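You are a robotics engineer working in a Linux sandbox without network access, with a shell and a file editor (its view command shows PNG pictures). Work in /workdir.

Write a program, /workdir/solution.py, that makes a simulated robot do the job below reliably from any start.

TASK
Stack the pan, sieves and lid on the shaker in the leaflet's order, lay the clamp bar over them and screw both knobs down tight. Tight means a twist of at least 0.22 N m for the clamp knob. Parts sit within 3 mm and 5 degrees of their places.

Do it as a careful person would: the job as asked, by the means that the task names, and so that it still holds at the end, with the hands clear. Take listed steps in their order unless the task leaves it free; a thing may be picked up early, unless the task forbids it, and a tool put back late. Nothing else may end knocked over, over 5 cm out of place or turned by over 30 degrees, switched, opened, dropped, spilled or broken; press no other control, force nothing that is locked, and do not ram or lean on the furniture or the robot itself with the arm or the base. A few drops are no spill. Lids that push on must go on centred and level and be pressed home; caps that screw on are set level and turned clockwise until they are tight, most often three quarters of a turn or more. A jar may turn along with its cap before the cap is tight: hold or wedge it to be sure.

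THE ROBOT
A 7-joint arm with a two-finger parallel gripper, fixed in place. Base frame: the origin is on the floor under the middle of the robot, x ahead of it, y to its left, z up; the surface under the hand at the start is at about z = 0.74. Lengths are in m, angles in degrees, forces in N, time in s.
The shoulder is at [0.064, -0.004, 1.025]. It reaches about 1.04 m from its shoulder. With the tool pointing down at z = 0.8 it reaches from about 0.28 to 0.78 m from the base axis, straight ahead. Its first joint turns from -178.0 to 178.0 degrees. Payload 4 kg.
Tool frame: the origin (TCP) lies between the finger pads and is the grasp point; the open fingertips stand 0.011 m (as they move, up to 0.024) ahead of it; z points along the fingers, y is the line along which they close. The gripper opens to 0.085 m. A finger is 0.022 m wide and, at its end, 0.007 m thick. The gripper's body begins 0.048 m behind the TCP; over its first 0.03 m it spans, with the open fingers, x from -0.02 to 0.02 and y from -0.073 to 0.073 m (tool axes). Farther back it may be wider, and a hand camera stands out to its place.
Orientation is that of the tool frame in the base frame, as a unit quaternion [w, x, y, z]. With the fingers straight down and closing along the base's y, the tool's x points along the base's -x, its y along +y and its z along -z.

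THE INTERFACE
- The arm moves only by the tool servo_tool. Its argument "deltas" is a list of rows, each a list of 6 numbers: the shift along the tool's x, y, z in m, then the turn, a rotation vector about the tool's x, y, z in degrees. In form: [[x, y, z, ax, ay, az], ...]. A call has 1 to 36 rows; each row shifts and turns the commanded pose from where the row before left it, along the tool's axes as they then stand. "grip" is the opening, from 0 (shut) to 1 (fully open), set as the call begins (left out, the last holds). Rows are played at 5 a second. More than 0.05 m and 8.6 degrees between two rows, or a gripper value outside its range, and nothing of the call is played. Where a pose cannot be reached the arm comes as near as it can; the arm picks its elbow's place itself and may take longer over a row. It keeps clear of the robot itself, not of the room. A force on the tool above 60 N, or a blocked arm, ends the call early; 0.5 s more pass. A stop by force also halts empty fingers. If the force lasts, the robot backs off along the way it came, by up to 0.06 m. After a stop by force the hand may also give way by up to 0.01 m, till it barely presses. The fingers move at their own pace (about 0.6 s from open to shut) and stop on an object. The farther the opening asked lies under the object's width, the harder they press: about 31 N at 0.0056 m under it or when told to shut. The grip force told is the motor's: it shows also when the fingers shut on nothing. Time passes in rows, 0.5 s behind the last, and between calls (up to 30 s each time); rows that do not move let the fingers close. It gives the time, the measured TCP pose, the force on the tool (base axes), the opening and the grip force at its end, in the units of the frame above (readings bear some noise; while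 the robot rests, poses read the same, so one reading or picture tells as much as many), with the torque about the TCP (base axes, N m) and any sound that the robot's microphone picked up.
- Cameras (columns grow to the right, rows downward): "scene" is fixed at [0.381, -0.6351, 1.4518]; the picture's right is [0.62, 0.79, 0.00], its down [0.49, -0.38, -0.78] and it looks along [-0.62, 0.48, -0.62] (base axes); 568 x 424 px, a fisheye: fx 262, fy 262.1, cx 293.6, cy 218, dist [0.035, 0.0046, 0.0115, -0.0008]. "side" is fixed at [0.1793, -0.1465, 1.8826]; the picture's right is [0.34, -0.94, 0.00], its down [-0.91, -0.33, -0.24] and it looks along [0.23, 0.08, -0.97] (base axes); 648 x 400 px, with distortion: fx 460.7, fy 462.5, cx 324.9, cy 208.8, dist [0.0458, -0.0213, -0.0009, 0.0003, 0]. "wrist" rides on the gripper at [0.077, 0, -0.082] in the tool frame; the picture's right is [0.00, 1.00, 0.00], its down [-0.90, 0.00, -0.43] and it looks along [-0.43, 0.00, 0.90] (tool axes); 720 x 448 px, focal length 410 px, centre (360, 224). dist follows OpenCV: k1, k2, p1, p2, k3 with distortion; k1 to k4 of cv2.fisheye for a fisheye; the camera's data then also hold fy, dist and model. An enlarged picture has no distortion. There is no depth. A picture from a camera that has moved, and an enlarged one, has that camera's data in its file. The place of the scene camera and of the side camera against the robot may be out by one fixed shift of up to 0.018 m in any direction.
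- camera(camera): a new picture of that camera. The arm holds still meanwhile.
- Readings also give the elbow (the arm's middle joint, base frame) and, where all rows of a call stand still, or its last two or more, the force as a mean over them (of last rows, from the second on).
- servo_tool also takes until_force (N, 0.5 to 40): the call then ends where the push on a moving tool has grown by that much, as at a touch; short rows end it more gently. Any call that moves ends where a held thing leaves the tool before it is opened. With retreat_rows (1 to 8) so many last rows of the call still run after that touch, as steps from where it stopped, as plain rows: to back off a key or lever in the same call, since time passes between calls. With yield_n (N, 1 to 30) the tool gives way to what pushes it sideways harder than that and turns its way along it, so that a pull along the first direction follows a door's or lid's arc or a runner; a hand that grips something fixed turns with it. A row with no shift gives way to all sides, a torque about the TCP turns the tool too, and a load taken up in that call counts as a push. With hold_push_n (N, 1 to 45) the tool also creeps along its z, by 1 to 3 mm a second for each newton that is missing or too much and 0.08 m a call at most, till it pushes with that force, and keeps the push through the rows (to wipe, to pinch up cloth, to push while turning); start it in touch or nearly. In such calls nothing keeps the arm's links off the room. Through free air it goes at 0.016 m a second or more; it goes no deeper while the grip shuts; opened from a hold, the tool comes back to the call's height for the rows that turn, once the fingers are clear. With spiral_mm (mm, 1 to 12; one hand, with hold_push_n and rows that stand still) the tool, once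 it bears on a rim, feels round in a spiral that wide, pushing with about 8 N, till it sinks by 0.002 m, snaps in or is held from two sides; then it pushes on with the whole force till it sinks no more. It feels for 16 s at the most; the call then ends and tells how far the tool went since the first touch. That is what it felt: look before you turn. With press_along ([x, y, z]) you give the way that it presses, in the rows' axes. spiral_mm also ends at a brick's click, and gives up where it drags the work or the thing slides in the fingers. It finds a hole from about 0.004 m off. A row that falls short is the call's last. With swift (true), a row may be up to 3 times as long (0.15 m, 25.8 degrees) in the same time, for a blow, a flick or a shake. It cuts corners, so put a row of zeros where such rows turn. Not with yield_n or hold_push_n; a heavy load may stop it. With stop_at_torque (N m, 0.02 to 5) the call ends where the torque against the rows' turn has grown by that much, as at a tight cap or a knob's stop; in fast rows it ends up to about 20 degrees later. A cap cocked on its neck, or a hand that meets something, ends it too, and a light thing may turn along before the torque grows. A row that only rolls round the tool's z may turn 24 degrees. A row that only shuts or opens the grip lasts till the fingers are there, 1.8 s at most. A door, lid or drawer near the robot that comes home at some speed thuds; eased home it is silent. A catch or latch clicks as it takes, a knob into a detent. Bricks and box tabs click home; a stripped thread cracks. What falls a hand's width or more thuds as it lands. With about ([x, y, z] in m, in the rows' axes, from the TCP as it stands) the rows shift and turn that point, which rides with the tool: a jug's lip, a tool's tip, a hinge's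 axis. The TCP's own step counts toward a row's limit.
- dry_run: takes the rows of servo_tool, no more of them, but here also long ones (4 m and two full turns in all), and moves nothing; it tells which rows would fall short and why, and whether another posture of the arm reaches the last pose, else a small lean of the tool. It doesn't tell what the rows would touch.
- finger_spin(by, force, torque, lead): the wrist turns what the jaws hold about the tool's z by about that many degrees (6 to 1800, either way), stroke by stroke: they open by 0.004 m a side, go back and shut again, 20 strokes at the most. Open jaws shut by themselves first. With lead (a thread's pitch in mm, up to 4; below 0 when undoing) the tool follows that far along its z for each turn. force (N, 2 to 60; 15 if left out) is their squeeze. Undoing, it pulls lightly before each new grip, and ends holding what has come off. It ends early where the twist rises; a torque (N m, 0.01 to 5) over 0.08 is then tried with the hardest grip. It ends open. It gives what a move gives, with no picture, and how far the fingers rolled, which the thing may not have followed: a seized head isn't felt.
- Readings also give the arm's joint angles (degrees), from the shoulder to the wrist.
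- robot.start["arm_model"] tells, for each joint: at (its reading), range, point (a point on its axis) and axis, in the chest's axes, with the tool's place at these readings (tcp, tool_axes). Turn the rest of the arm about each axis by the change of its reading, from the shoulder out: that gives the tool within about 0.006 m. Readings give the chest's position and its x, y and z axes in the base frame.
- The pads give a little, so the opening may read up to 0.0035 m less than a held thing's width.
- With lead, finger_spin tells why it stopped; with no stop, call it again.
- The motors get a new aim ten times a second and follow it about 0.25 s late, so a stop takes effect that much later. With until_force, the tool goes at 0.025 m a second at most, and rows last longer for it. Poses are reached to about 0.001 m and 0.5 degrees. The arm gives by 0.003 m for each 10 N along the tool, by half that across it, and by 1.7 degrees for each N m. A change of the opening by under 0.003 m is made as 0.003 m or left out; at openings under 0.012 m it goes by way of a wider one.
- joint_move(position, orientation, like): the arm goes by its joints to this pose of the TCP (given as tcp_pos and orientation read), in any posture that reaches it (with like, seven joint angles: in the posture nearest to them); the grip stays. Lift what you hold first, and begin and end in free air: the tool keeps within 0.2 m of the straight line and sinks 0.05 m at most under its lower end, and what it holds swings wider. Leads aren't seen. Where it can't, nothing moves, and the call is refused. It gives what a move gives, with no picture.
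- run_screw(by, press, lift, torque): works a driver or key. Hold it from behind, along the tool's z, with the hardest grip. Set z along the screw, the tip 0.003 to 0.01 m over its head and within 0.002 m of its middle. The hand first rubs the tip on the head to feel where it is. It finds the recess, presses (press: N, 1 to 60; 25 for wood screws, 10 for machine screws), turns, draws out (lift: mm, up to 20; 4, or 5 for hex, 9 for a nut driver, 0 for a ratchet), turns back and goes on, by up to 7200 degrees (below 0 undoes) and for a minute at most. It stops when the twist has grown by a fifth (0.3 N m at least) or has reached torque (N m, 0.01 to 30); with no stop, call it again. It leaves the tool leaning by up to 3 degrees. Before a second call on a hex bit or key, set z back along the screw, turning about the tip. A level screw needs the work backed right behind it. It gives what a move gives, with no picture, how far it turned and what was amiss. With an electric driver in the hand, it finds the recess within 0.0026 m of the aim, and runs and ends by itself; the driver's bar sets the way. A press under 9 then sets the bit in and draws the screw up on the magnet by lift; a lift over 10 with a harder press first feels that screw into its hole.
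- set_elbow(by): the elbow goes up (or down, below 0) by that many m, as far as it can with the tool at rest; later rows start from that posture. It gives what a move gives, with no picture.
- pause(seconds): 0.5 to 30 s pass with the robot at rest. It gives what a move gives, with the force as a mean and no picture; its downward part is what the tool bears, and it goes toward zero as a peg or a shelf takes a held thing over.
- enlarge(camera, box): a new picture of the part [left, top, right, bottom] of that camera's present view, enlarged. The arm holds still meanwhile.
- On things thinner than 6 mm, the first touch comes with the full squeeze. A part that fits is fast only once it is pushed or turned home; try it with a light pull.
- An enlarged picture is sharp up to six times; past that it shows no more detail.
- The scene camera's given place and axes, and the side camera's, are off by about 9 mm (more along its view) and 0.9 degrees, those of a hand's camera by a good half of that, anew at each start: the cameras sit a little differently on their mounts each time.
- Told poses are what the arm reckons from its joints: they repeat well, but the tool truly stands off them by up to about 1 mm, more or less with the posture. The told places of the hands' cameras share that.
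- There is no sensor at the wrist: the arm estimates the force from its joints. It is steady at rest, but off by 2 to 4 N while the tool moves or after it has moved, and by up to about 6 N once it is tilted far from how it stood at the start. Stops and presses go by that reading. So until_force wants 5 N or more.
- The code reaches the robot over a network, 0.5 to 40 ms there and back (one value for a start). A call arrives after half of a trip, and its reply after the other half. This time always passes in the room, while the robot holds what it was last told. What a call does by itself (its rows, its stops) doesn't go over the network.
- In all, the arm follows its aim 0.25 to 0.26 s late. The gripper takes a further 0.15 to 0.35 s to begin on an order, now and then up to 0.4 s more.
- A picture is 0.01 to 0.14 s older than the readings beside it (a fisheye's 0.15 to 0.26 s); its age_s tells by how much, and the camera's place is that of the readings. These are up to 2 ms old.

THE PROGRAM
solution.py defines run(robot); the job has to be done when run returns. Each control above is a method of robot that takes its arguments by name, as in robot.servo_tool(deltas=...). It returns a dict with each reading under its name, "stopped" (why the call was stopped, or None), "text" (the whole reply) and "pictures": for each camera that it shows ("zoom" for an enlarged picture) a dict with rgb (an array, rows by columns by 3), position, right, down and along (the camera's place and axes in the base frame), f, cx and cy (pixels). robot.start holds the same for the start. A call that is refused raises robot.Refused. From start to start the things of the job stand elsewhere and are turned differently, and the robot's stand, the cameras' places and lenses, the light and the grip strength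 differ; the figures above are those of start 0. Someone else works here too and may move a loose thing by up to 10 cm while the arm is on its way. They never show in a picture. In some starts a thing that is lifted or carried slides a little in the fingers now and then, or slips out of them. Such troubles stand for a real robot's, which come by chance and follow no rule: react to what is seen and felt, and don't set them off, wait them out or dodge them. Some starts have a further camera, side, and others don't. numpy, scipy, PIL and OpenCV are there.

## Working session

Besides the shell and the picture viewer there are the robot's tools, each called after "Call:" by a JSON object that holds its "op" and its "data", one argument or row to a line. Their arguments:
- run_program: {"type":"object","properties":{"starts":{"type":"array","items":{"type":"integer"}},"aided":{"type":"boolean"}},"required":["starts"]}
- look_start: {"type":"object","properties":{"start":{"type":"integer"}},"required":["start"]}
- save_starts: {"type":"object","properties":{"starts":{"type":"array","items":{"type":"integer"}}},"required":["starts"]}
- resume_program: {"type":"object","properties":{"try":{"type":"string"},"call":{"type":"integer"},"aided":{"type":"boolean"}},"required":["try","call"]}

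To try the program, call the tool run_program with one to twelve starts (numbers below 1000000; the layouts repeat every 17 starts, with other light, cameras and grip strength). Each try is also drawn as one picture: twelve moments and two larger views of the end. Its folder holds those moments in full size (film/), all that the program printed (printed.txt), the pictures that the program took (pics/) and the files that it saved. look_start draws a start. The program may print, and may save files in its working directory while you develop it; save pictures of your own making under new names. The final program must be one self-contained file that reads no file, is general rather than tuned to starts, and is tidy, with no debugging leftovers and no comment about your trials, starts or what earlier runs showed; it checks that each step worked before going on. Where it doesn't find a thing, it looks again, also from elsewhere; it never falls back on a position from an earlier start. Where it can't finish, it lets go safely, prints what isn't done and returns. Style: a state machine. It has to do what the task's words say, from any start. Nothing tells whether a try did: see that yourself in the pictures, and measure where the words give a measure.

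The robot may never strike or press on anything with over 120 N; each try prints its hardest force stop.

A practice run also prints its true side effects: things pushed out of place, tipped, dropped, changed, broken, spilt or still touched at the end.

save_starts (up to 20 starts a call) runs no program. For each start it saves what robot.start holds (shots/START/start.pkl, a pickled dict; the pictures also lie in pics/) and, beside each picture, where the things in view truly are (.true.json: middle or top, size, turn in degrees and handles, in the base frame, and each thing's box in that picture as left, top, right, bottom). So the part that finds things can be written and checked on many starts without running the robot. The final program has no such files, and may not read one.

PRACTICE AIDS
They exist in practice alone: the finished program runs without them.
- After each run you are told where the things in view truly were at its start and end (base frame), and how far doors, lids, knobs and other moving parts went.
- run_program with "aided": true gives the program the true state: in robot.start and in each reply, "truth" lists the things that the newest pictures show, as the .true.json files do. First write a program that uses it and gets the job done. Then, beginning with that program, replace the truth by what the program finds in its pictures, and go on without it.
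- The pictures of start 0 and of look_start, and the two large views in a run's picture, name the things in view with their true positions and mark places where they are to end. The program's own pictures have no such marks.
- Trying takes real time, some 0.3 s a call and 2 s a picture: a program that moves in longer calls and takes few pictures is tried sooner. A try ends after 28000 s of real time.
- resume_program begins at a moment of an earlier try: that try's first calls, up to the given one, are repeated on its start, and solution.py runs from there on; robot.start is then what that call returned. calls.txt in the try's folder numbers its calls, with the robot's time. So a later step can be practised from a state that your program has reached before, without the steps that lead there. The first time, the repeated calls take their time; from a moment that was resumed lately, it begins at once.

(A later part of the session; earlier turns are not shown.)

View /workdir/runs/002_start0/pics/002_wrist.png

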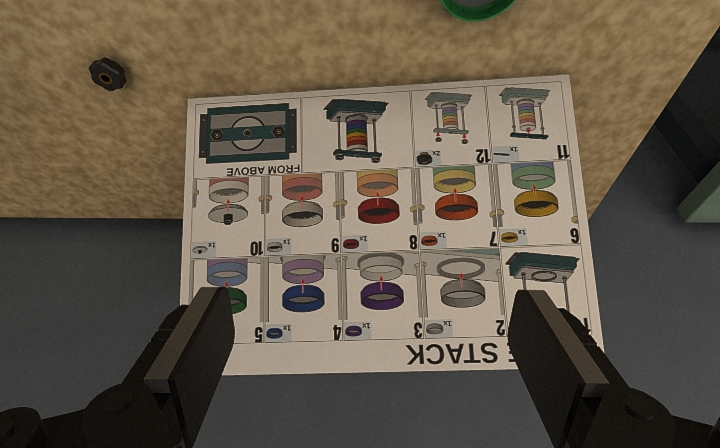

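View /workdir/runs/002_start0/pics/006_wrist.png

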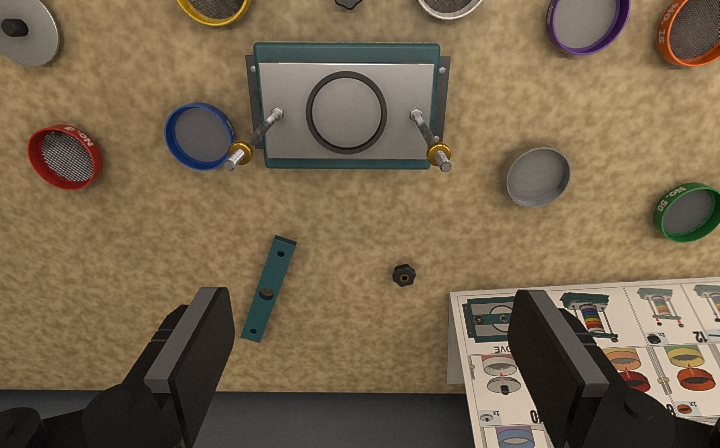

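View /workdir/runs/002_start0/pics/008_wrist.png

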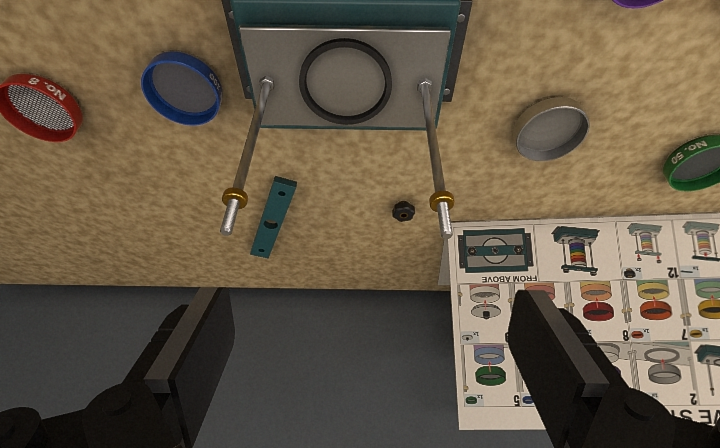

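View /workdir/runs/002_start0/film.png

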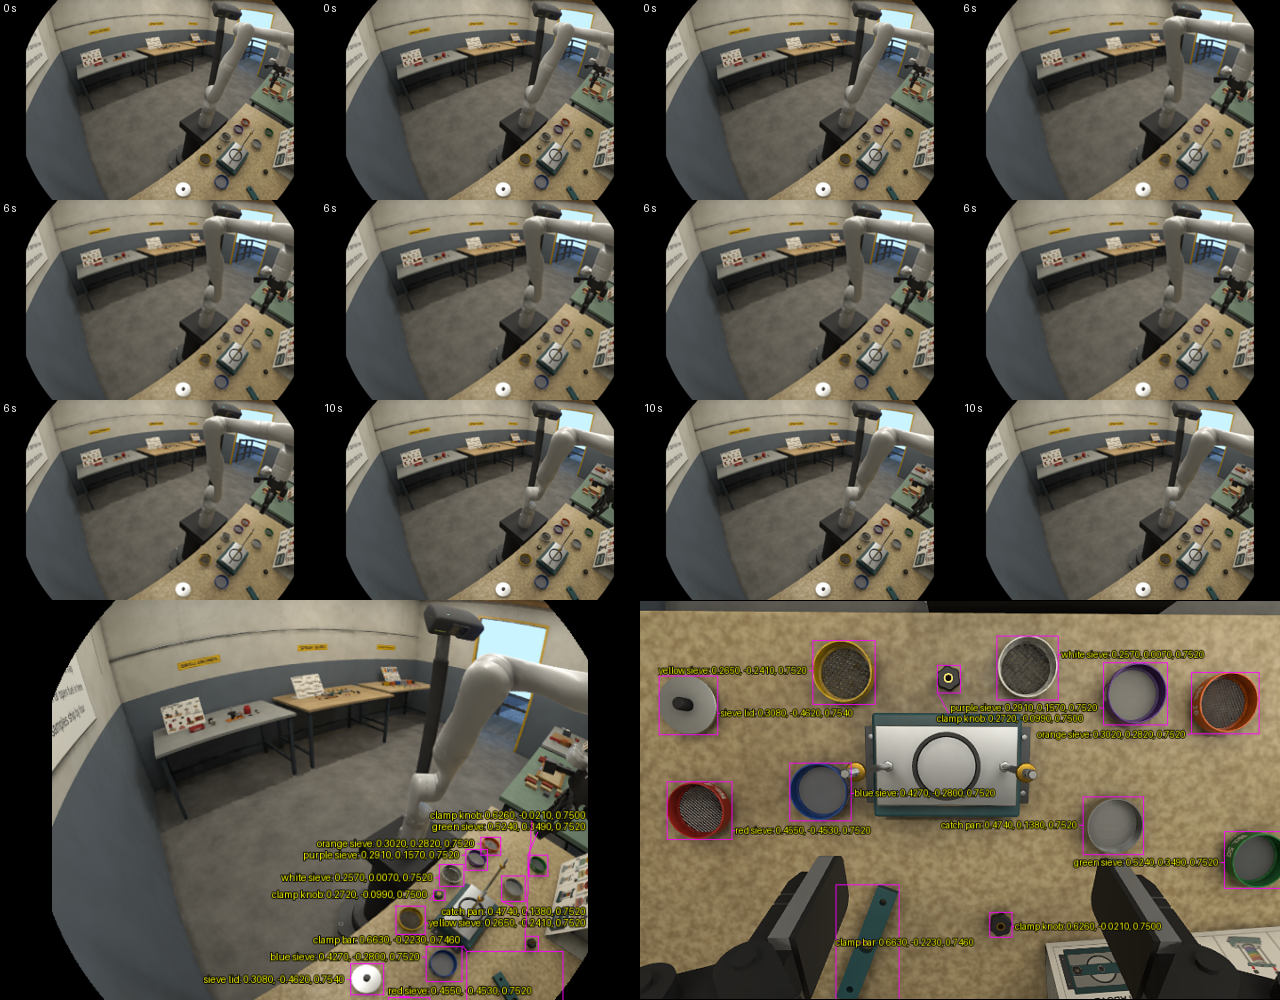

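```bash
cd /workdir; mkdir -p dev; cat > dev/head.py <<'E'
import numpy as np, pickle
from scipy.spatial.transform import Rotation as Rot
def R_of(q): return Rot.from_quat([q[1],q[2],q[3],q[0]]).as_matrix()
def down(yaw, pitch=0):
    return Rot.from_euler('z',yaw,degrees=True).as_matrix()@Rot.from_euler('y',pitch,degrees=True).as_matrix()@np.diag([-1.,1,-1])
class A:
    def __init__(s,robot): s.robot=robot; s.r=robot.start; s.log=[]
    def go(s,p,R,step=0.04,**kw):
        r=s.r; p0=np.array(r['tcp_pos']); R0=R_of(r['orientation'])
        rv=Rot.from_matrix(R0.T@R).as_rotvec(); d=np.array(p)-p0
        n=int(max(1,np.ceil(np.linalg.norm(d)/step),np.ceil(np.degrees(np.linalg.norm(rv))/8)))
        rows=[];Rc=R0
        for i in range(n):
            rows.append(list(Rc.T@d/n)+list(np.degrees(rv)/n)); Rc=Rc@Rot.from_rotvec(rv/n).as_matrix()
        rows+= [[0]*6]*2
        s.r=s.robot.servo_tool(deltas=rows,**kw)
        print(np.round(p,4),s.r['tcp_pos'],s.r['orientation'],s.r['joint angles'],s.r['contact_force'],s.r['finger_gap'],s.r['stopped'])
    def pic(s,name,cam='wrist',box=None):
        r=s.robot.camera(camera=cam) if box is None else s.robot.enlarge(camera=cam,box=box)
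        p=list(r['pictures'].values())[0]
        s.log.append((name,p,{k:v for k,v in s.r.items() if k!='pictures'},r.get('truth')))
        return p
    def save(s): pickle.dump(s.log,open('log.pkl','wb'))
E
cat dev/head.py > solution.py; cat >> solution.py <<'E'
def run(robot):
    a=A(robot)
    a.go([0.5,-0.1,1.15],down(0)); a.pic('top')
    a.go([0.40,-0.11,1.05],down(0,-35)); a.pic('s1')
    a.go([0.42,-0.11,0.97],down(0,-55)); a.pic('s2')
    a.pic('s2z',box=[180,0,540,224])
    a.go([0.50,-0.11,1.08],down(0,-20)); a.pic('s3')
    a.pic('s3z',box=[180,100,540,324])
    a.go([0.50,-0.3,1.10],down(0,0))
    a.go([0.42,-0.48,0.9],down(0,0))
    a.go([0.44,-0.48,0.83],down(0,-30)); a.pic('yellow')
    a.pic('sidez','side',box=[450,130,648,330])
    a.go([0.54,-0.35,0.83],down(0,-35)); a.pic('lid')
    a.go([0.40,-0.2,0.83],down(0,-15)); a.pic('knob')
    a.pic('knobz',box=[270,90,450,202])
    a.go([0.40,-0.35,1.0],down(0,0))
    a.go([0.40,-0.35,1.0],down(90,0)); a.pic('scene','scene')
    a.save()
E
```

```text
(no output)
```

Call:
{"op": "run_program", "data": {
  "starts": [5],
  "aided": true
}}

```text
start 5: the program ran to its end; ended at 23 s after 23 calls; force stops 0; side effects: none; picture: runs/004_start5/film.png
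truly, at the start (base frame, m): catch pan middle [0.725, 0.11, 0.752], turned -81.0 degrees; purple sieve middle [0.59, 0.1, 0.752], turned 83.0 degrees; blue sieve middle [0.446, -0.09, 0.752], turned -177.0 degrees; green sieve middle [0.727, 0.245, 0.752], turned -78.0 degrees; yellow sieve middle [0.502, -0.477, 0.752], turned 45.0 degrees; orange sieve middle [0.746, -0.035, 0.752], turned 115.0 degrees; red sieve middle [0.801, -0.438, 0.752], turned -119.0 degrees; white sieve middle [0.435, 0.036, 0.752], turned 34.0 degrees; sieve lid middle [0.586, -0.354, 0.754], turned -78.0 degrees; clamp bar middle [0.785, -0.232, 0.746], turned -92.0 degrees; clamp knob middle [0.433, -0.203, 0.75], turned -63.0 degrees; clamp knob middle [0.579, 0.261, 0.75], turned -163.0 degrees
truly, at the end (base frame, m): catch pan middle [0.725, 0.11, 0.752], turned -81.0 degrees; purple sieve middle [0.59, 0.1, 0.752], turned 83.0 degrees; blue sieve middle [0.446, -0.09, 0.752], turned -177.0 degrees; green sieve middle [0.727, 0.245, 0.752], turned -78.0 degrees; yellow sieve middle [0.502, -0.477, 0.752], turned 45.0 degrees; orange sieve middle [0.746, -0.035, 0.752], turned 115.0 degrees; red sieve middle [0.801, -0.438, 0.752], turned -119.0 degrees; white sieve middle [0.435, 0.036, 0.752], turned 34.0 degrees; sieve lid middle [0.586, -0.354, 0.754], turned -78.0 degrees; clamp bar middle [0.785, -0.232, 0.746], turned -92.0 degrees; clamp knob middle [0.433, -0.203, 0.75], turned -63.0 degrees; clamp knob middle [0.579, 0.261, 0.75], turned -163.0 degrees
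[ 0.5  -0.1   1.15] [0.4997, -0.0995, 1.1495] [0.0, 0.0, 1.0, 0.0] [-9.6, 19.2, 5.4, 64.1, -1.8, 96.8, -165.6] [-0.8, 1.3, 0.8] 0.0853 None
[ 0.4  -0.11  1.05] [0.4007, -0.1104, 1.0506] [0.301, 0.001, 0.954, -0.001] [-9.4, -13.6, 19.3, 127.6, -20.5, 35.9, -137.2] [-0.5, 1.5, 0.9] 0.0853 None
[ 0.42 -0.11  0.97] [0.4119, -0.1097, 1.0017] [0.399, 0.0, 0.917, 0.0] [36.9, -20.8, 61.0, 145.0, -49.5, 4.2, -102.1] [0.5, 2.0, 1.4] 0.0853 None
[ 0.5  -0.11  1.08] [0.5, -0.1107, 1.0797] [0.175, -0.001, 0.985, 0.002] [4.3, 6.1, 26.0, 97.8, -11.7, 58.5, -154.2] [0.2, 1.3, -0.4] 0.0853 None
[ 0.5 -0.3  1.1] [0.5003, -0.2999, 1.1008] [-0.002, 0.001, 1.0, -0.002] [-19.3, 32.9, 32.2, 54.5, -16.6, 96.6, -134.9] [-0.3, 0.6, 1.3] 0.0853 None
[ 0.42 -0.48  0.9 ] [0.4207, -0.4798, 0.8993] [0.002, -0.001, 1.0, 0.0] [-39.5, 48.1, 29.9, 64.4, -23.0, 72.8, -112.4] [0.0, 1.3, 0.5] 0.0853 None
[ 0.44 -0.48  0.83] [0.4401, -0.481, 0.8304] [0.256, 0.002, 0.967, 0.002] [-61.0, 46.2, 6.6, 87.5, -48.7, 44.2, -79.9] [0.1, 0.8, 1.4] 0.0853 None
[ 0.54 -0.35  0.83] [0.5393, -0.3493, 0.8304] [0.303, -0.002, 0.953, -0.002] [-53.4, 41.8, -6.1, 103.2, -65.1, 24.3, -71.8] [-0.7, 0.2, 0.8] 0.0853 None
[ 0.4  -0.2   0.83] [0.4004, -0.2, 0.8304] [0.13, 0.001, 0.991, 0.002] [-26.3, 25.4, 15.0, 126.8, -44.6, 23.0, -100.2] [-0.5, 1.3, 0.7] 0.0853 None
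[ 0.4  -0.35  1.  ] [0.4004, -0.3496, 0.9998] [0.001, 0.002, 1.0, -0.002] [-24.6, 28.3, 34.1, 81.8, -16.0, 74.6, -120.4] [-0.3, 0.0, -0.5] 0.0853 None
[ 0.4  -0.35  1.  ] [0.3999, -0.3495, 1.0] [0.001, 0.71, -0.705, -0.001] [-37.0, 26.5, 14.1, 81.0, -6.4, 73.4, -38.1] [-0.4, 0.6, 0.3] 0.0853 None
```

```bash
cd /workdir; ls runs/004_start5 runs/004_start5/pics; cat > dev/mont.py <<'E'
import sys,pickle,numpy as np,cv2
def mont(ims,out,cols=2,size=(720,448)):
    L=[]
    for n,im in ims:
        im=cv2.resize(np.ascontiguousarray(im),size); cv2.putText(im,str(n),(5,20),0,0.7,(255,255,0),2); L.append(im)
    while len(L)%cols: L.append(np.zeros_like(L[0]))
    cv2.imwrite(out,np.vstack([np.hstack(L[i:i+cols]) for i in range(0,len(L),cols)])[...,::-1])
if __name__=='__main__':
    log=pickle.load(open(sys.argv[1],'rb')); names=sys.argv[3:]
    mont([(l[0],l[1]['rgb']) for l in log if l[0] in names or not names],sys.argv[2])
E
python3 dev/mont.py runs/004_start5/log.pkl v/a.png s2 s2z s3z yellow sidez lid knob knobz
```

```text
runs/004_start5:
calls.txt
film
film.png
log.pkl
pics
printed.txt
solution.py

runs/004_start5/pics:
000_scene.json
000_scene.png
000_side.json
000_side.png
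000_wrist.json
000_wrist.png
002_wrist.json
002_wrist.png
004_wrist.json
004_wrist.png
007_wrist.json
007_wrist.png
008_zoom.json
008_zoom.png
010_wrist.json
010_wrist.png
011_zoom.json
011_zoom.png
016_wrist.json
016_wrist.png
017_zoom.json
017_zoom.png
019_wrist.json
019_wrist.png
022_wrist.json
022_wrist.png
023_zoom.json
023_zoom.png
027_scene.json
027_scene.png
```

View /workdir/v/a.png

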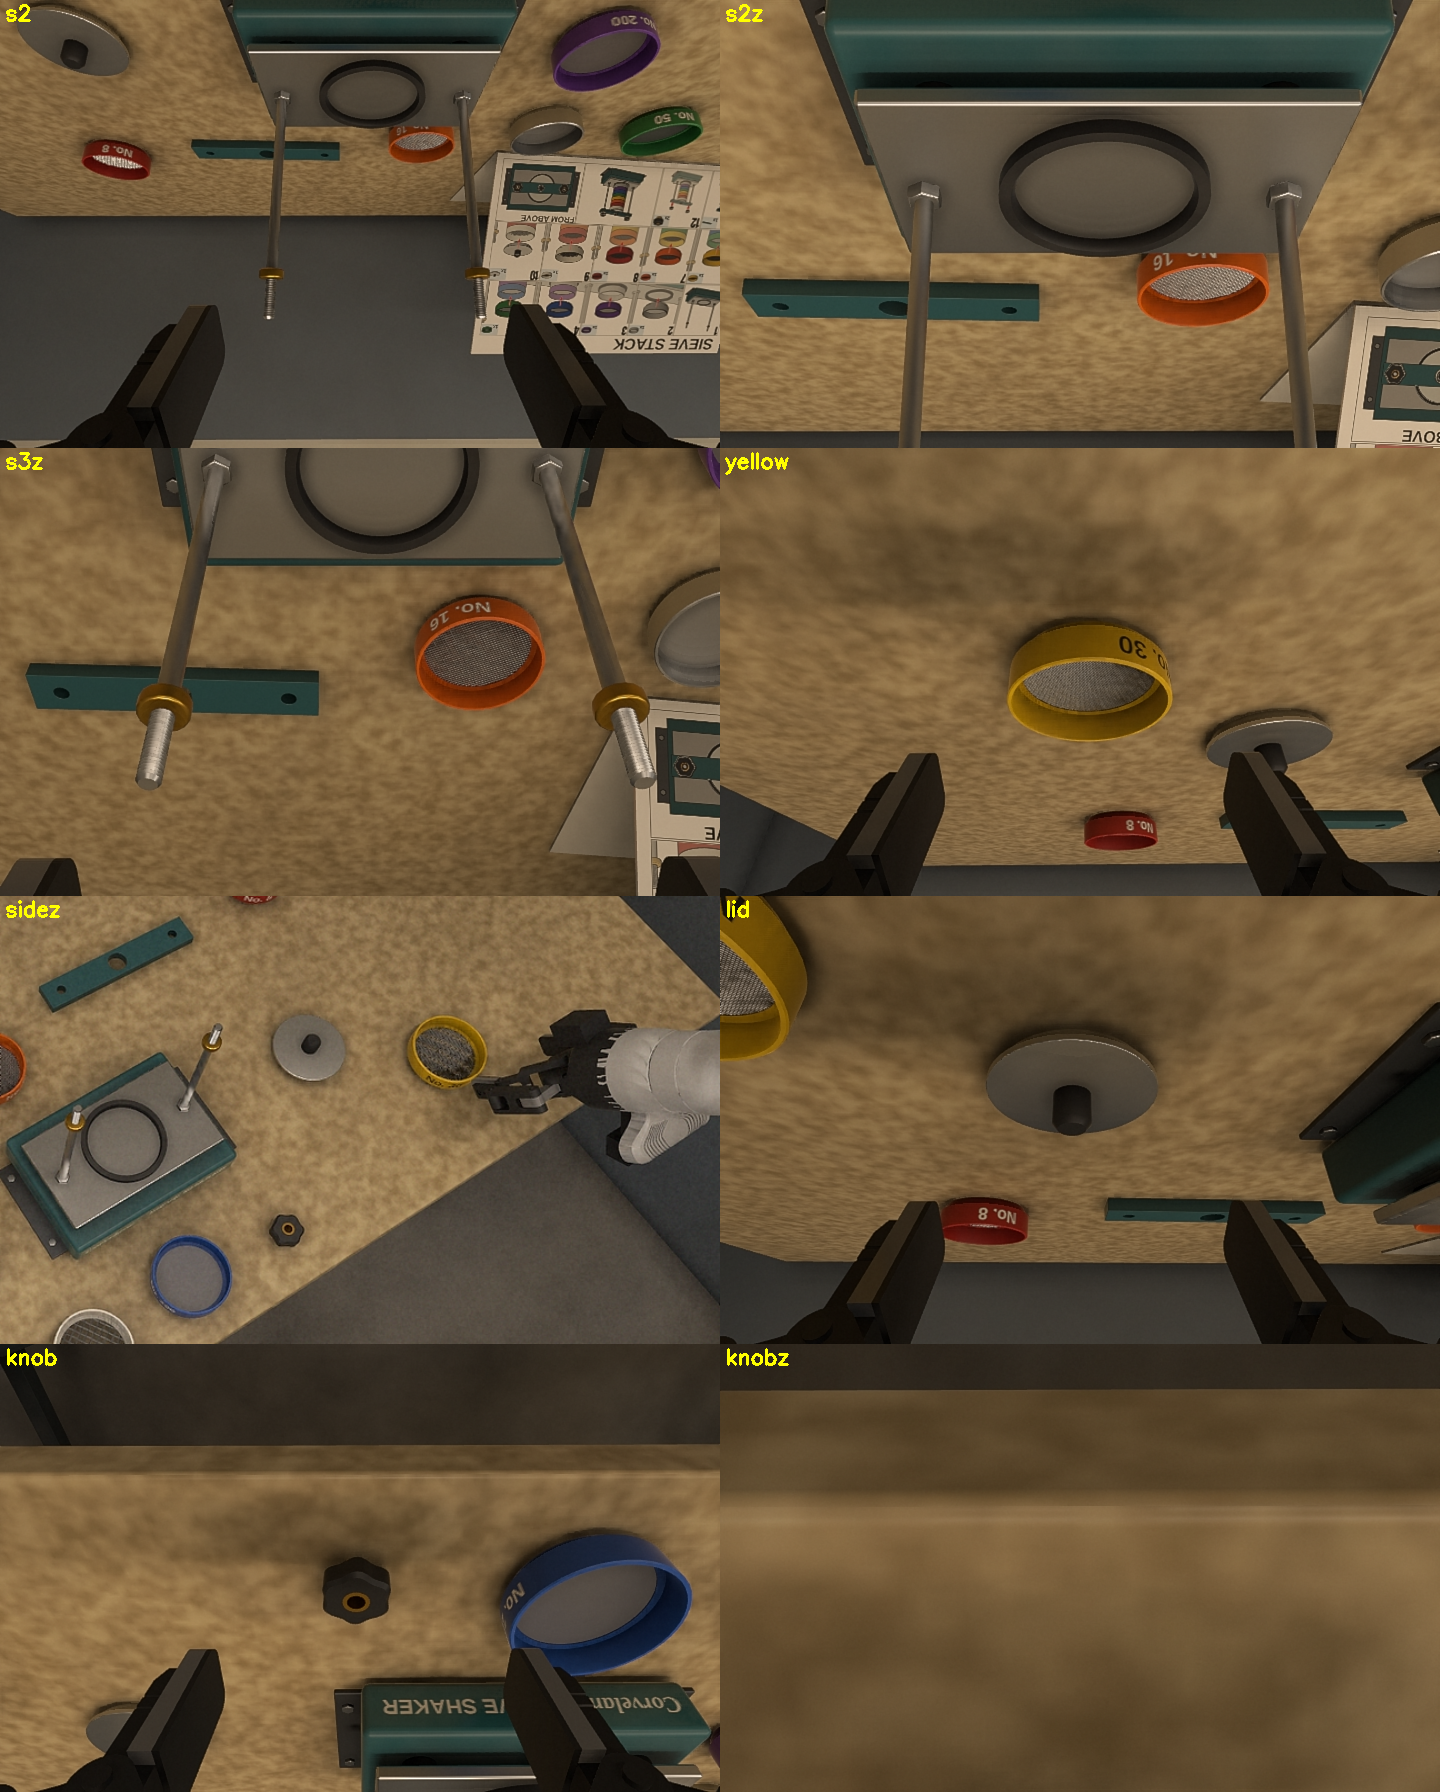

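```bash
cd /workdir; cat dev/head.py > solution.py; cat >> solution.py <<'E'
def proj(p,X):
    d=np.array(X)-p['position']; z=d@p['along']
    return p['cx']+p['f']*(d@p['right'])/z, p['cy']+p['f']*(d@p['down'])/z
def run(robot):
    a=A(robot)
    side=robot.start['pictures']['side']
    P=[0.68,0.05,1.25]
    a.go([0.55,0.0,1.25],down(0,-45))
    for i,(roll,g) in enumerate([(0,1),(0,0),(90,0),(180,0.15)]):
        R=down(0,-90)@Rot.from_euler('z',roll,degrees=True).as_matrix()
        a.go(P,R,grip=g)
        a.go(P,R,grip=g)
        u,v=proj(side,np.array(P)-[0.11,0,0])
        a.pic(f'h{i}','side',box=[int(u-130),int(v-110),int(u+130),int(v+110)])
        a.pic(f'w{i}')
    a.save()
E
```

```text
(no output)
```

Call:
{"op": "run_program", "data": {
  "starts": [5]
}}

```text
start 5: the program ran to its end; ended at 21 s after 17 calls; force stops 0; side effects: none; picture: runs/005_start5/film.png
truly, at the start (base frame, m): catch pan middle [0.725, 0.11, 0.752], turned -81.0 degrees; purple sieve middle [0.59, 0.1, 0.752], turned 83.0 degrees; blue sieve middle [0.446, -0.09, 0.752], turned -177.0 degrees; green sieve middle [0.727, 0.245, 0.752], turned -78.0 degrees; yellow sieve middle [0.502, -0.477, 0.752], turned 45.0 degrees; orange sieve middle [0.746, -0.035, 0.752], turned 115.0 degrees; red sieve middle [0.801, -0.438, 0.752], turned -119.0 degrees; white sieve middle [0.435, 0.036, 0.752], turned 34.0 degrees; sieve lid middle [0.586, -0.354, 0.754], turned -78.0 degrees; clamp bar middle [0.785, -0.232, 0.746], turned -92.0 degrees; clamp knob middle [0.433, -0.203, 0.75], turned -63.0 degrees; clamp knob middle [0.579, 0.261, 0.75], turned -163.0 degrees
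truly, at the end (base frame, m): catch pan middle [0.725, 0.11, 0.752], turned -81.0 degrees; purple sieve middle [0.59, 0.1, 0.752], turned 83.0 degrees; blue sieve middle [0.446, -0.09, 0.752], turned -177.0 degrees; green sieve middle [0.727, 0.245, 0.752], turned -78.0 degrees; yellow sieve middle [0.502, -0.477, 0.752], turned 45.0 degrees; orange sieve middle [0.746, -0.035, 0.752], turned 115.0 degrees; red sieve middle [0.801, -0.438, 0.752], turned -119.0 degrees; white sieve middle [0.435, 0.036, 0.752], turned 34.0 degrees; sieve lid middle [0.586, -0.354, 0.754], turned -78.0 degrees; clamp bar middle [0.785, -0.232, 0.746], turned -92.0 degrees; clamp knob middle [0.433, -0.203, 0.75], turned -63.0 degrees; clamp knob middle [0.579, 0.261, 0.75], turned -163.0 degrees
[0.55 0.   1.25] [0.5504, 0.0005, 1.2499] [0.382, 0.001, 0.924, -0.002] [-24.3, -5.5, -21.0, 90.4, -4.7, 49.9, -176.0] [1.1, 1.5, -0.2] 0.0853 None
[0.68 0.05 1.25] [0.6797, 0.0499, 1.2502] [0.707, -0.003, 0.707, 0.003] [-119.8, -62.8, -64.1, 117.3, -140.6, 66.6, -98.5] [0.0, 3.2, 1.1] 0.0853 None
[0.68 0.05 1.25] [0.6797, 0.0501, 1.2501] [0.707, 0.0, 0.707, 0.0] [-119.5, -63.1, -64.0, 117.2, -140.5, 65.8, -98.9] [0.0, 1.4, 1.2] 0.0853 None
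[0.68 0.05 1.25] [0.6801, 0.0499, 1.2501] [0.707, 0.001, 0.707, -0.001] [-119.6, -63.1, -64.1, 117.1, -140.5, 65.8, -98.9] [0.0, 1.0, 0.4] 0.0 None
[0.68 0.05 1.25] [0.6801, 0.0499, 1.25] [0.707, 0.0, 0.707, 0.0] [-119.6, -63.1, -64.1, 117.1, -140.5, 65.8, -98.9] [-0.2, 0.9, 0.6] 0.0 None
[0.68 0.05 1.25] [0.6801, 0.0499, 1.2494] [0.501, 0.499, 0.498, 0.501] [-112.3, -35.9, -87.9, 117.2, -151.4, 44.7, -149.8] [1.8, 1.1, 1.6] 0.0 None
[0.68 0.05 1.25] [0.68, 0.0506, 1.2501] [0.499, 0.502, 0.5, 0.499] [-111.9, -35.3, -87.9, 116.8, -150.6, 43.7, -150.1] [1.3, 1.3, 1.2] 0.0 None
[0.68 0.05 1.25] [0.6796, 0.0494, 1.2514] [0.112, 0.699, 0.117, 0.697] [-132.7, -13.0, -129.6, 117.2, -175.3, 36.0, -175.2] [1.5, 1.6, -0.7] 0.0127 None
[0.68 0.05 1.25] [0.6793, 0.049, 1.2518] [0.107, 0.698, 0.114, 0.699] [-132.8, -13.0, -129.6, 117.4, -175.1, 36.4, -175.9] [1.8, 2.1, -0.1] 0.0127 None
```

```bash
cd /workdir; python3 - <<'E'
import pickle,numpy as np,cv2,sys
sys.path.insert(0,'dev')
from head import R_of
from mont import mont
log=pickle.load(open('runs/005_start5/log.pkl','rb'))
out=[]
for n,p,r,t in log:
    if n[0]=='h':
        R=R_of(r['orientation']); P=np.array(r['tcp_pos'])
        # rectify onto the tool plane most nearly facing the camera
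        v=p['position']-P; ax=1 if abs(v@R[:,0])>abs(v@R[:,1]) else 0
        zz,aa=np.meshgrid(np.arange(-0.30,0.04,0.0005),np.arange(-0.12,0.12,0.0005))
        X=P+zz[...,None]*R[:,2]+aa[...,None]*R[:,ax]
        d=X-p['position']; z=d@p['along']
        u=p['cx']+p['f']*(d@p['right'])/z; w=p['cy']+p['f']*(d@p['down'])/z
        im=cv2.remap(p['rgb'],u.astype('f4'),w.astype('f4'),cv2.INTER_LINEAR)
        im=(255*(im/255.)**0.6).astype('u1')
        for k in range(0,680,100): cv2.line(im,(k,0),(k,480),(255,0,0),1)
        for k in range(40,480,100): cv2.line(im,(0,k),(680,k),(255,0,0),1)
        print(n,ax,R.T@v)
        out.append((n+' ax'+'xy'[ax],im))
mont(out,'v/a.png',size=(680,480))
mont([(l[0],l[1]['rgb']) for l in log if l[0] in('w0','w1')],'v/b.png')
E
```

```text
h0 1 [-0.6357  0.1919 -0.3526]
h1 1 [-0.6358  0.1921 -0.353 ]
h2 0 [ 0.19196088  0.63389919 -0.35582256]
h3 1 [ 0.66364853  0.0087627  -0.35034795]
```

View /workdir/v/a.png

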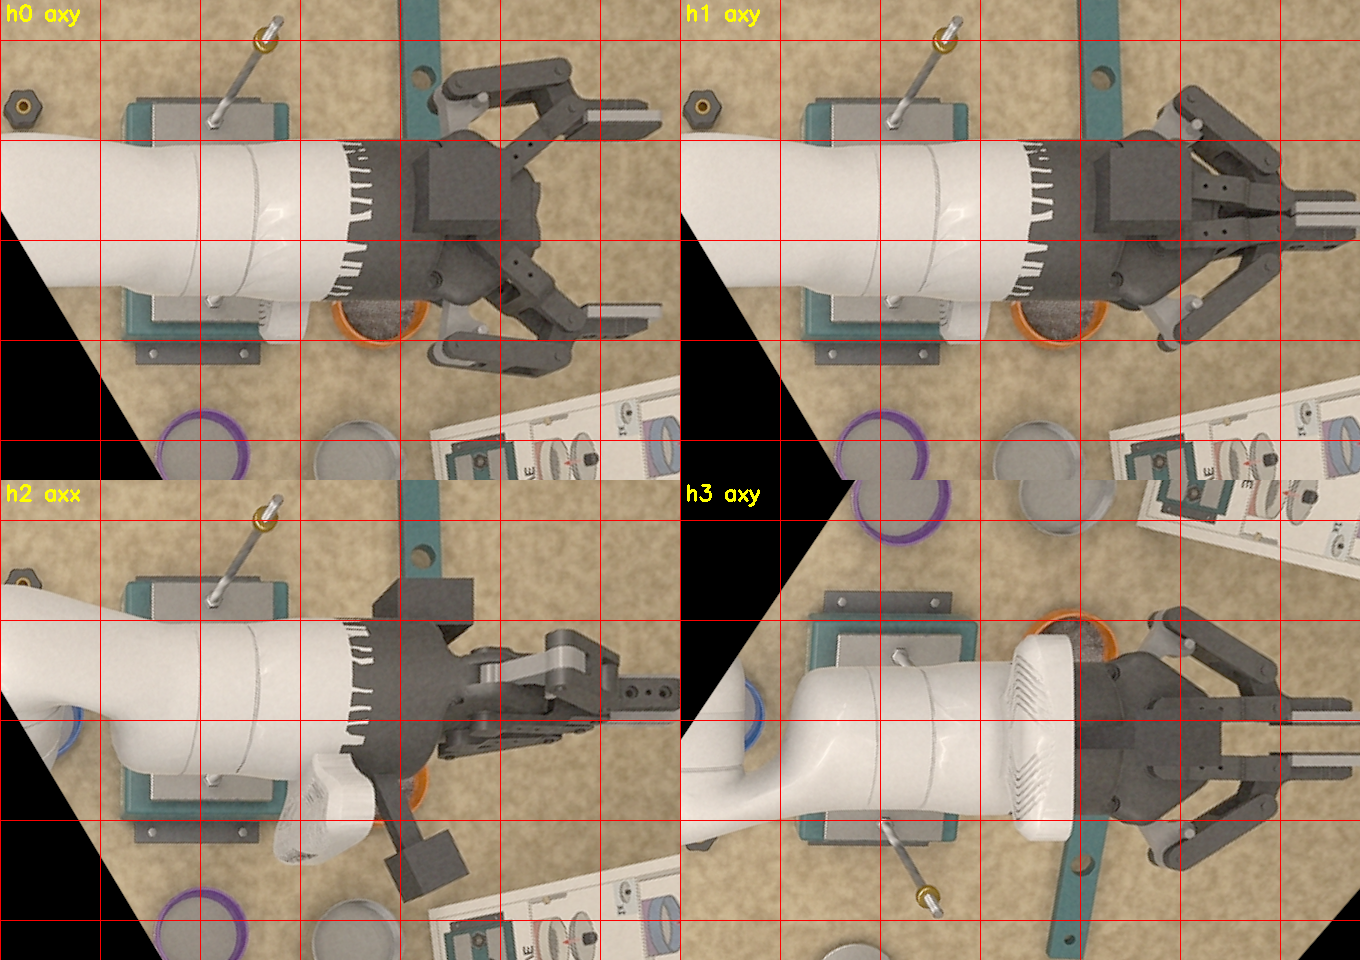

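View /workdir/v/b.png

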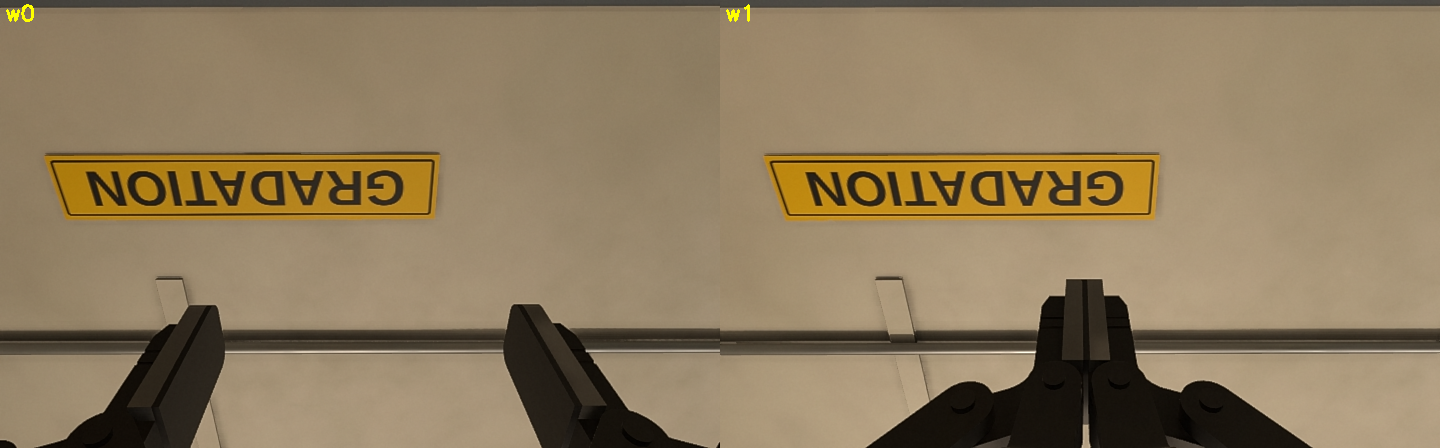

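```bash
cd /workdir; cat > dev/head.py <<'E'
import numpy as np, pickle
from scipy.spatial.transform import Rotation as Rot
def R_of(q): return Rot.from_quat([q[1],q[2],q[3],q[0]]).as_matrix()
def rz(a): return Rot.from_euler('z',a,degrees=True).as_matrix()
def ry(a): return Rot.from_euler('y',a,degrees=True).as_matrix()
def att(h,l=0): return rz(h)@ry(-l)@np.diag([1.,-1,-1])
def ik(p,R):
    w=np.array(p)-0.3095*R[:,2]-[0.06,0,1.025]
    d=np.linalg.norm(w); a,b=0.4208,0.3143
    q1=np.degrees(np.arctan2(w[1],w[0]))
    q4=np.degrees(np.arccos(np.clip((d*d-a*a-b*b)/(2*a*b),-1,1)))
    q2=np.degrees(np.arctan2(np.hypot(w[0],w[1]),w[2])-np.arctan2(b*np.sin(np.radians(q4)),a+b*np.cos(np.radians(q4))))
    e=Rot.from_matrix((rz(q1)@ry(q2+q4)).T@R@rz(180)).as_euler('ZYZ',degrees=True)
    return np.array([q1,q2,0,q4,-e[0],e[1],-e[2]])
class A:
    def __init__(s,robot): s.robot=robot; s.r=robot.start; s.log=[]
    def jm(s,p,R):
        q=Rot.from_matrix(R).as_quat()
        try: s.r=s.robot.joint_move(position=list(map(float,p)),orientation=[q[3],q[0],q[1],q[2]],like=ik(p,R).tolist())
        except s.robot.Refused as e: print('REFUSED',e)
        print('jm',np.round(p,4),s.r['t'],s.r['tcp_pos'],ik(p,R).round(0),s.r['joint angles'],s.r['stopped'])
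    def go(s,p,R,step=0.04,**kw):
        r=s.r; p0=np.array(r['tcp_pos']); R0=R_of(r['orientation'])
        rv=Rot.from_matrix(R0.T@R).as_rotvec(); d=np.array(p)-p0
        n=int(max(1,np.ceil(np.linalg.norm(d)/step),np.ceil(np.degrees(np.linalg.norm(rv))/8)))
        rows=[];Rc=R0
        for i in range(n):
            rows.append(list(Rc.T@d/n)+list(np.degrees(rv)/n)); Rc=Rc@Rot.from_rotvec(rv/n).as_matrix()
        rows+= [[0]*6]*2
        s.r=s.robot.servo_tool(deltas=rows,**kw)
        print('go',np.round(p,4),s.r['t'],s.r['tcp_pos'],ik(p,R).round(0),s.r['joint angles'],s.r['contact_force'],s.r['finger_gap'],s.r['stopped'])
    def pic(s,name,cam='wrist',box=None):
        r=s.robot.camera(camera=cam) if box is None else s.robot.enlarge(camera=cam,box=box)
        p=list(r['pictures'].values())[0]
        s.log.append((name,p,{k:v for k,v in s.r.items() if k!='pictures'},r.get('truth')))
        return p
    def save(s): pickle.dump(s.log,open('log.pkl','wb'))
E
cat dev/head.py > solution.py; cat >> solution.py <<'E'
def run(robot):
    a=A(robot)
    a.log.append(('start',robot.start['pictures']['wrist'],{k:v for k,v in robot.start.items() if k!='pictures'},robot.start.get('truth')))
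    V=[((0.45,0.22,1.16),0,0),((0.62,0.15,1.17),0,28),((0.62,-0.1,1.17),0,28),((0.58,-0.35,1.17),0,28),((0.45,-0.38,1.16),0,0),((0.47,-0.08,1.16),0,0),
       ((0.48,0.0,1.15),90,10),((0.48,-0.2,1.15),-90,10)]
    for i,(p,h,l) in enumerate(V):
        if i in (0,7): a.jm(p,att(h,l))
        a.go(p,att(h,l)); a.pic(f'v{i}')
    a.save()
E
```

```text
(no output)
```

Call:
{"op": "run_program", "data": {
  "starts": [2],
  "aided": true
}}

```text
start 2: the program ran to its end; ended at 36 s after 18 calls; force stops 0; side effects: none; picture: runs/006_start2/film.png
truly, at the start (base frame, m): catch pan middle [0.541, 0.102, 0.752], turned -74.0 degrees; purple sieve middle [0.277, 0.237, 0.752], turned 176.0 degrees; blue sieve middle [0.557, -0.031, 0.752], turned 176.0 degrees; green sieve middle [0.532, 0.259, 0.752], turned -43.0 degrees; yellow sieve middle [0.338, -0.342, 0.752], turned 172.0 degrees; orange sieve middle [0.393, 0.295, 0.752], turned 133.0 degrees; red sieve middle [0.46, -0.426, 0.752], turned -149.0 degrees; white sieve middle [0.245, 0.088, 0.752], turned -127.0 degrees; sieve lid middle [0.386, -0.548, 0.754], turned 111.0 degrees; clamp bar middle [0.575, -0.244, 0.746], turned 96.0 degrees; clamp knob middle [0.491, -0.328, 0.75], turned 86.0 degrees; clamp knob middle [0.403, 0.124, 0.75], turned 89.0 degrees; leaflet middle [0.733, 0.136, 0.873], turned -86.0 degrees
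truly, at the end (base frame, m): catch pan middle [0.541, 0.102, 0.752], turned -74.0 degrees; purple sieve middle [0.277, 0.237, 0.752], turned 176.0 degrees; blue sieve middle [0.557, -0.031, 0.752], turned 176.0 degrees; green sieve middle [0.532, 0.259, 0.752], turned -43.0 degrees; yellow sieve middle [0.338, -0.342, 0.752], turned 172.0 degrees; orange sieve middle [0.393, 0.295, 0.752], turned 133.0 degrees; red sieve middle [0.46, -0.426, 0.752], turned -149.0 degrees; white sieve middle [0.245, 0.088, 0.752], turned -127.0 degrees; sieve lid middle [0.386, -0.548, 0.754], turned 111.0 degrees; clamp bar middle [0.575, -0.244, 0.746], turned 96.0 degrees; clamp knob middle [0.491, -0.328, 0.75], turned 86.0 degrees; clamp knob middle [0.403, 0.124, 0.75], turned 89.0 degrees
jm [0.45 0.22 1.16] 9.7 [0.4501, 0.2202, 1.1601] [ 29.  19.   0.  62.  -0.  99. -29.] [27.4, 19.1, -2.8, 62.3, 0.8, 98.6, -29.9] None
go [0.45 0.22 1.16] 10.8 [0.45, 0.2204, 1.1601] [ 29.  19.   0.  62.  -0.  99. -29.] [27.4, 19.1, -2.8, 62.3, 0.8, 98.6, -29.9] [0.6, -1.5, -0.3] 0.085 None
go [0.62 0.15 1.17] 12.8 [0.6194, 0.1488, 1.1712] [ 20.  18.   0.  69.  10.  67. -22.] [20.4, 17.4, 1.1, 69.4, 9.6, 66.8, -21.1] [2.5, 1.1, -1.0] 0.085 None
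go [ 0.62 -0.1   1.17] 15.2 [0.6191, -0.0991, 1.1702] [-14.  16.   0.  72.  -7.  65.  15.] [-10.0, 15.2, 5.2, 72.6, -9.1, 65.2, 16.6] [0.6, 0.4, 0.2] 0.085 None
go [ 0.58 -0.35  1.17] 17.6 [0.5786, -0.3493, 1.1697] [-43.  29.   0.  52. -19.  78.  43.] [-37.9, 28.1, 10.7, 53.6, -25.4, 79.0, 46.7] [0.7, 0.8, 0.3] 0.085 None
go [ 0.45 -0.38  1.16] 19.4 [0.4499, -0.3804, 1.1609] [-44.  36.   0.  34.  -0. 109.  44.] [-39.2, 36.6, 16.2, 33.8, -10.1, 110.7, 48.7] [0.9, -0.9, -0.1] 0.085 None
go [ 0.47 -0.08  1.16] 22.0 [0.4698, -0.0804, 1.16] [-11.  15.   0.  69.  -0.  97.  11.] [-4.7, 14.6, 9.4, 68.7, -2.4, 97.2, 13.5] [1.5, -2.4, -1.2] 0.085 None
go [0.48 0.   1.15] 25.4 [0.4798, -0.0005, 1.15] [ -7.  15.   0.  71. -10.  96.  96.] [-11.7, 15.1, -6.1, 70.6, -8.2, 95.0, 95.1] [0.9, -2.6, -0.6] 0.085 None
jm [ 0.48 -0.2   1.15] 34.5 [0.4797, -0.1997, 1.1498] [-19.  18.   0.  66.   9.  92. -70.] [-17.4, 18.1, 3.1, 66.4, 8.5, 92.0, -69.2] None
go [ 0.48 -0.2   1.15] 35.7 [0.4804, -0.2005, 1.1498] [-19.  18.   0.  66.   9.  92. -70.] [-17.4, 18.3, 3.1, 66.2, 8.4, 92.1, -69.1] [1.4, -0.3, -0.7] 0.085 None
```

```bash
cd /workdir; d=$(ls -d runs/*start2|tail -1); python3 dev/mont.py $d/log.pkl v/a.png v0 v1 v2 v3 v4 v5 v6 v7
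```

```text
(no output)
```

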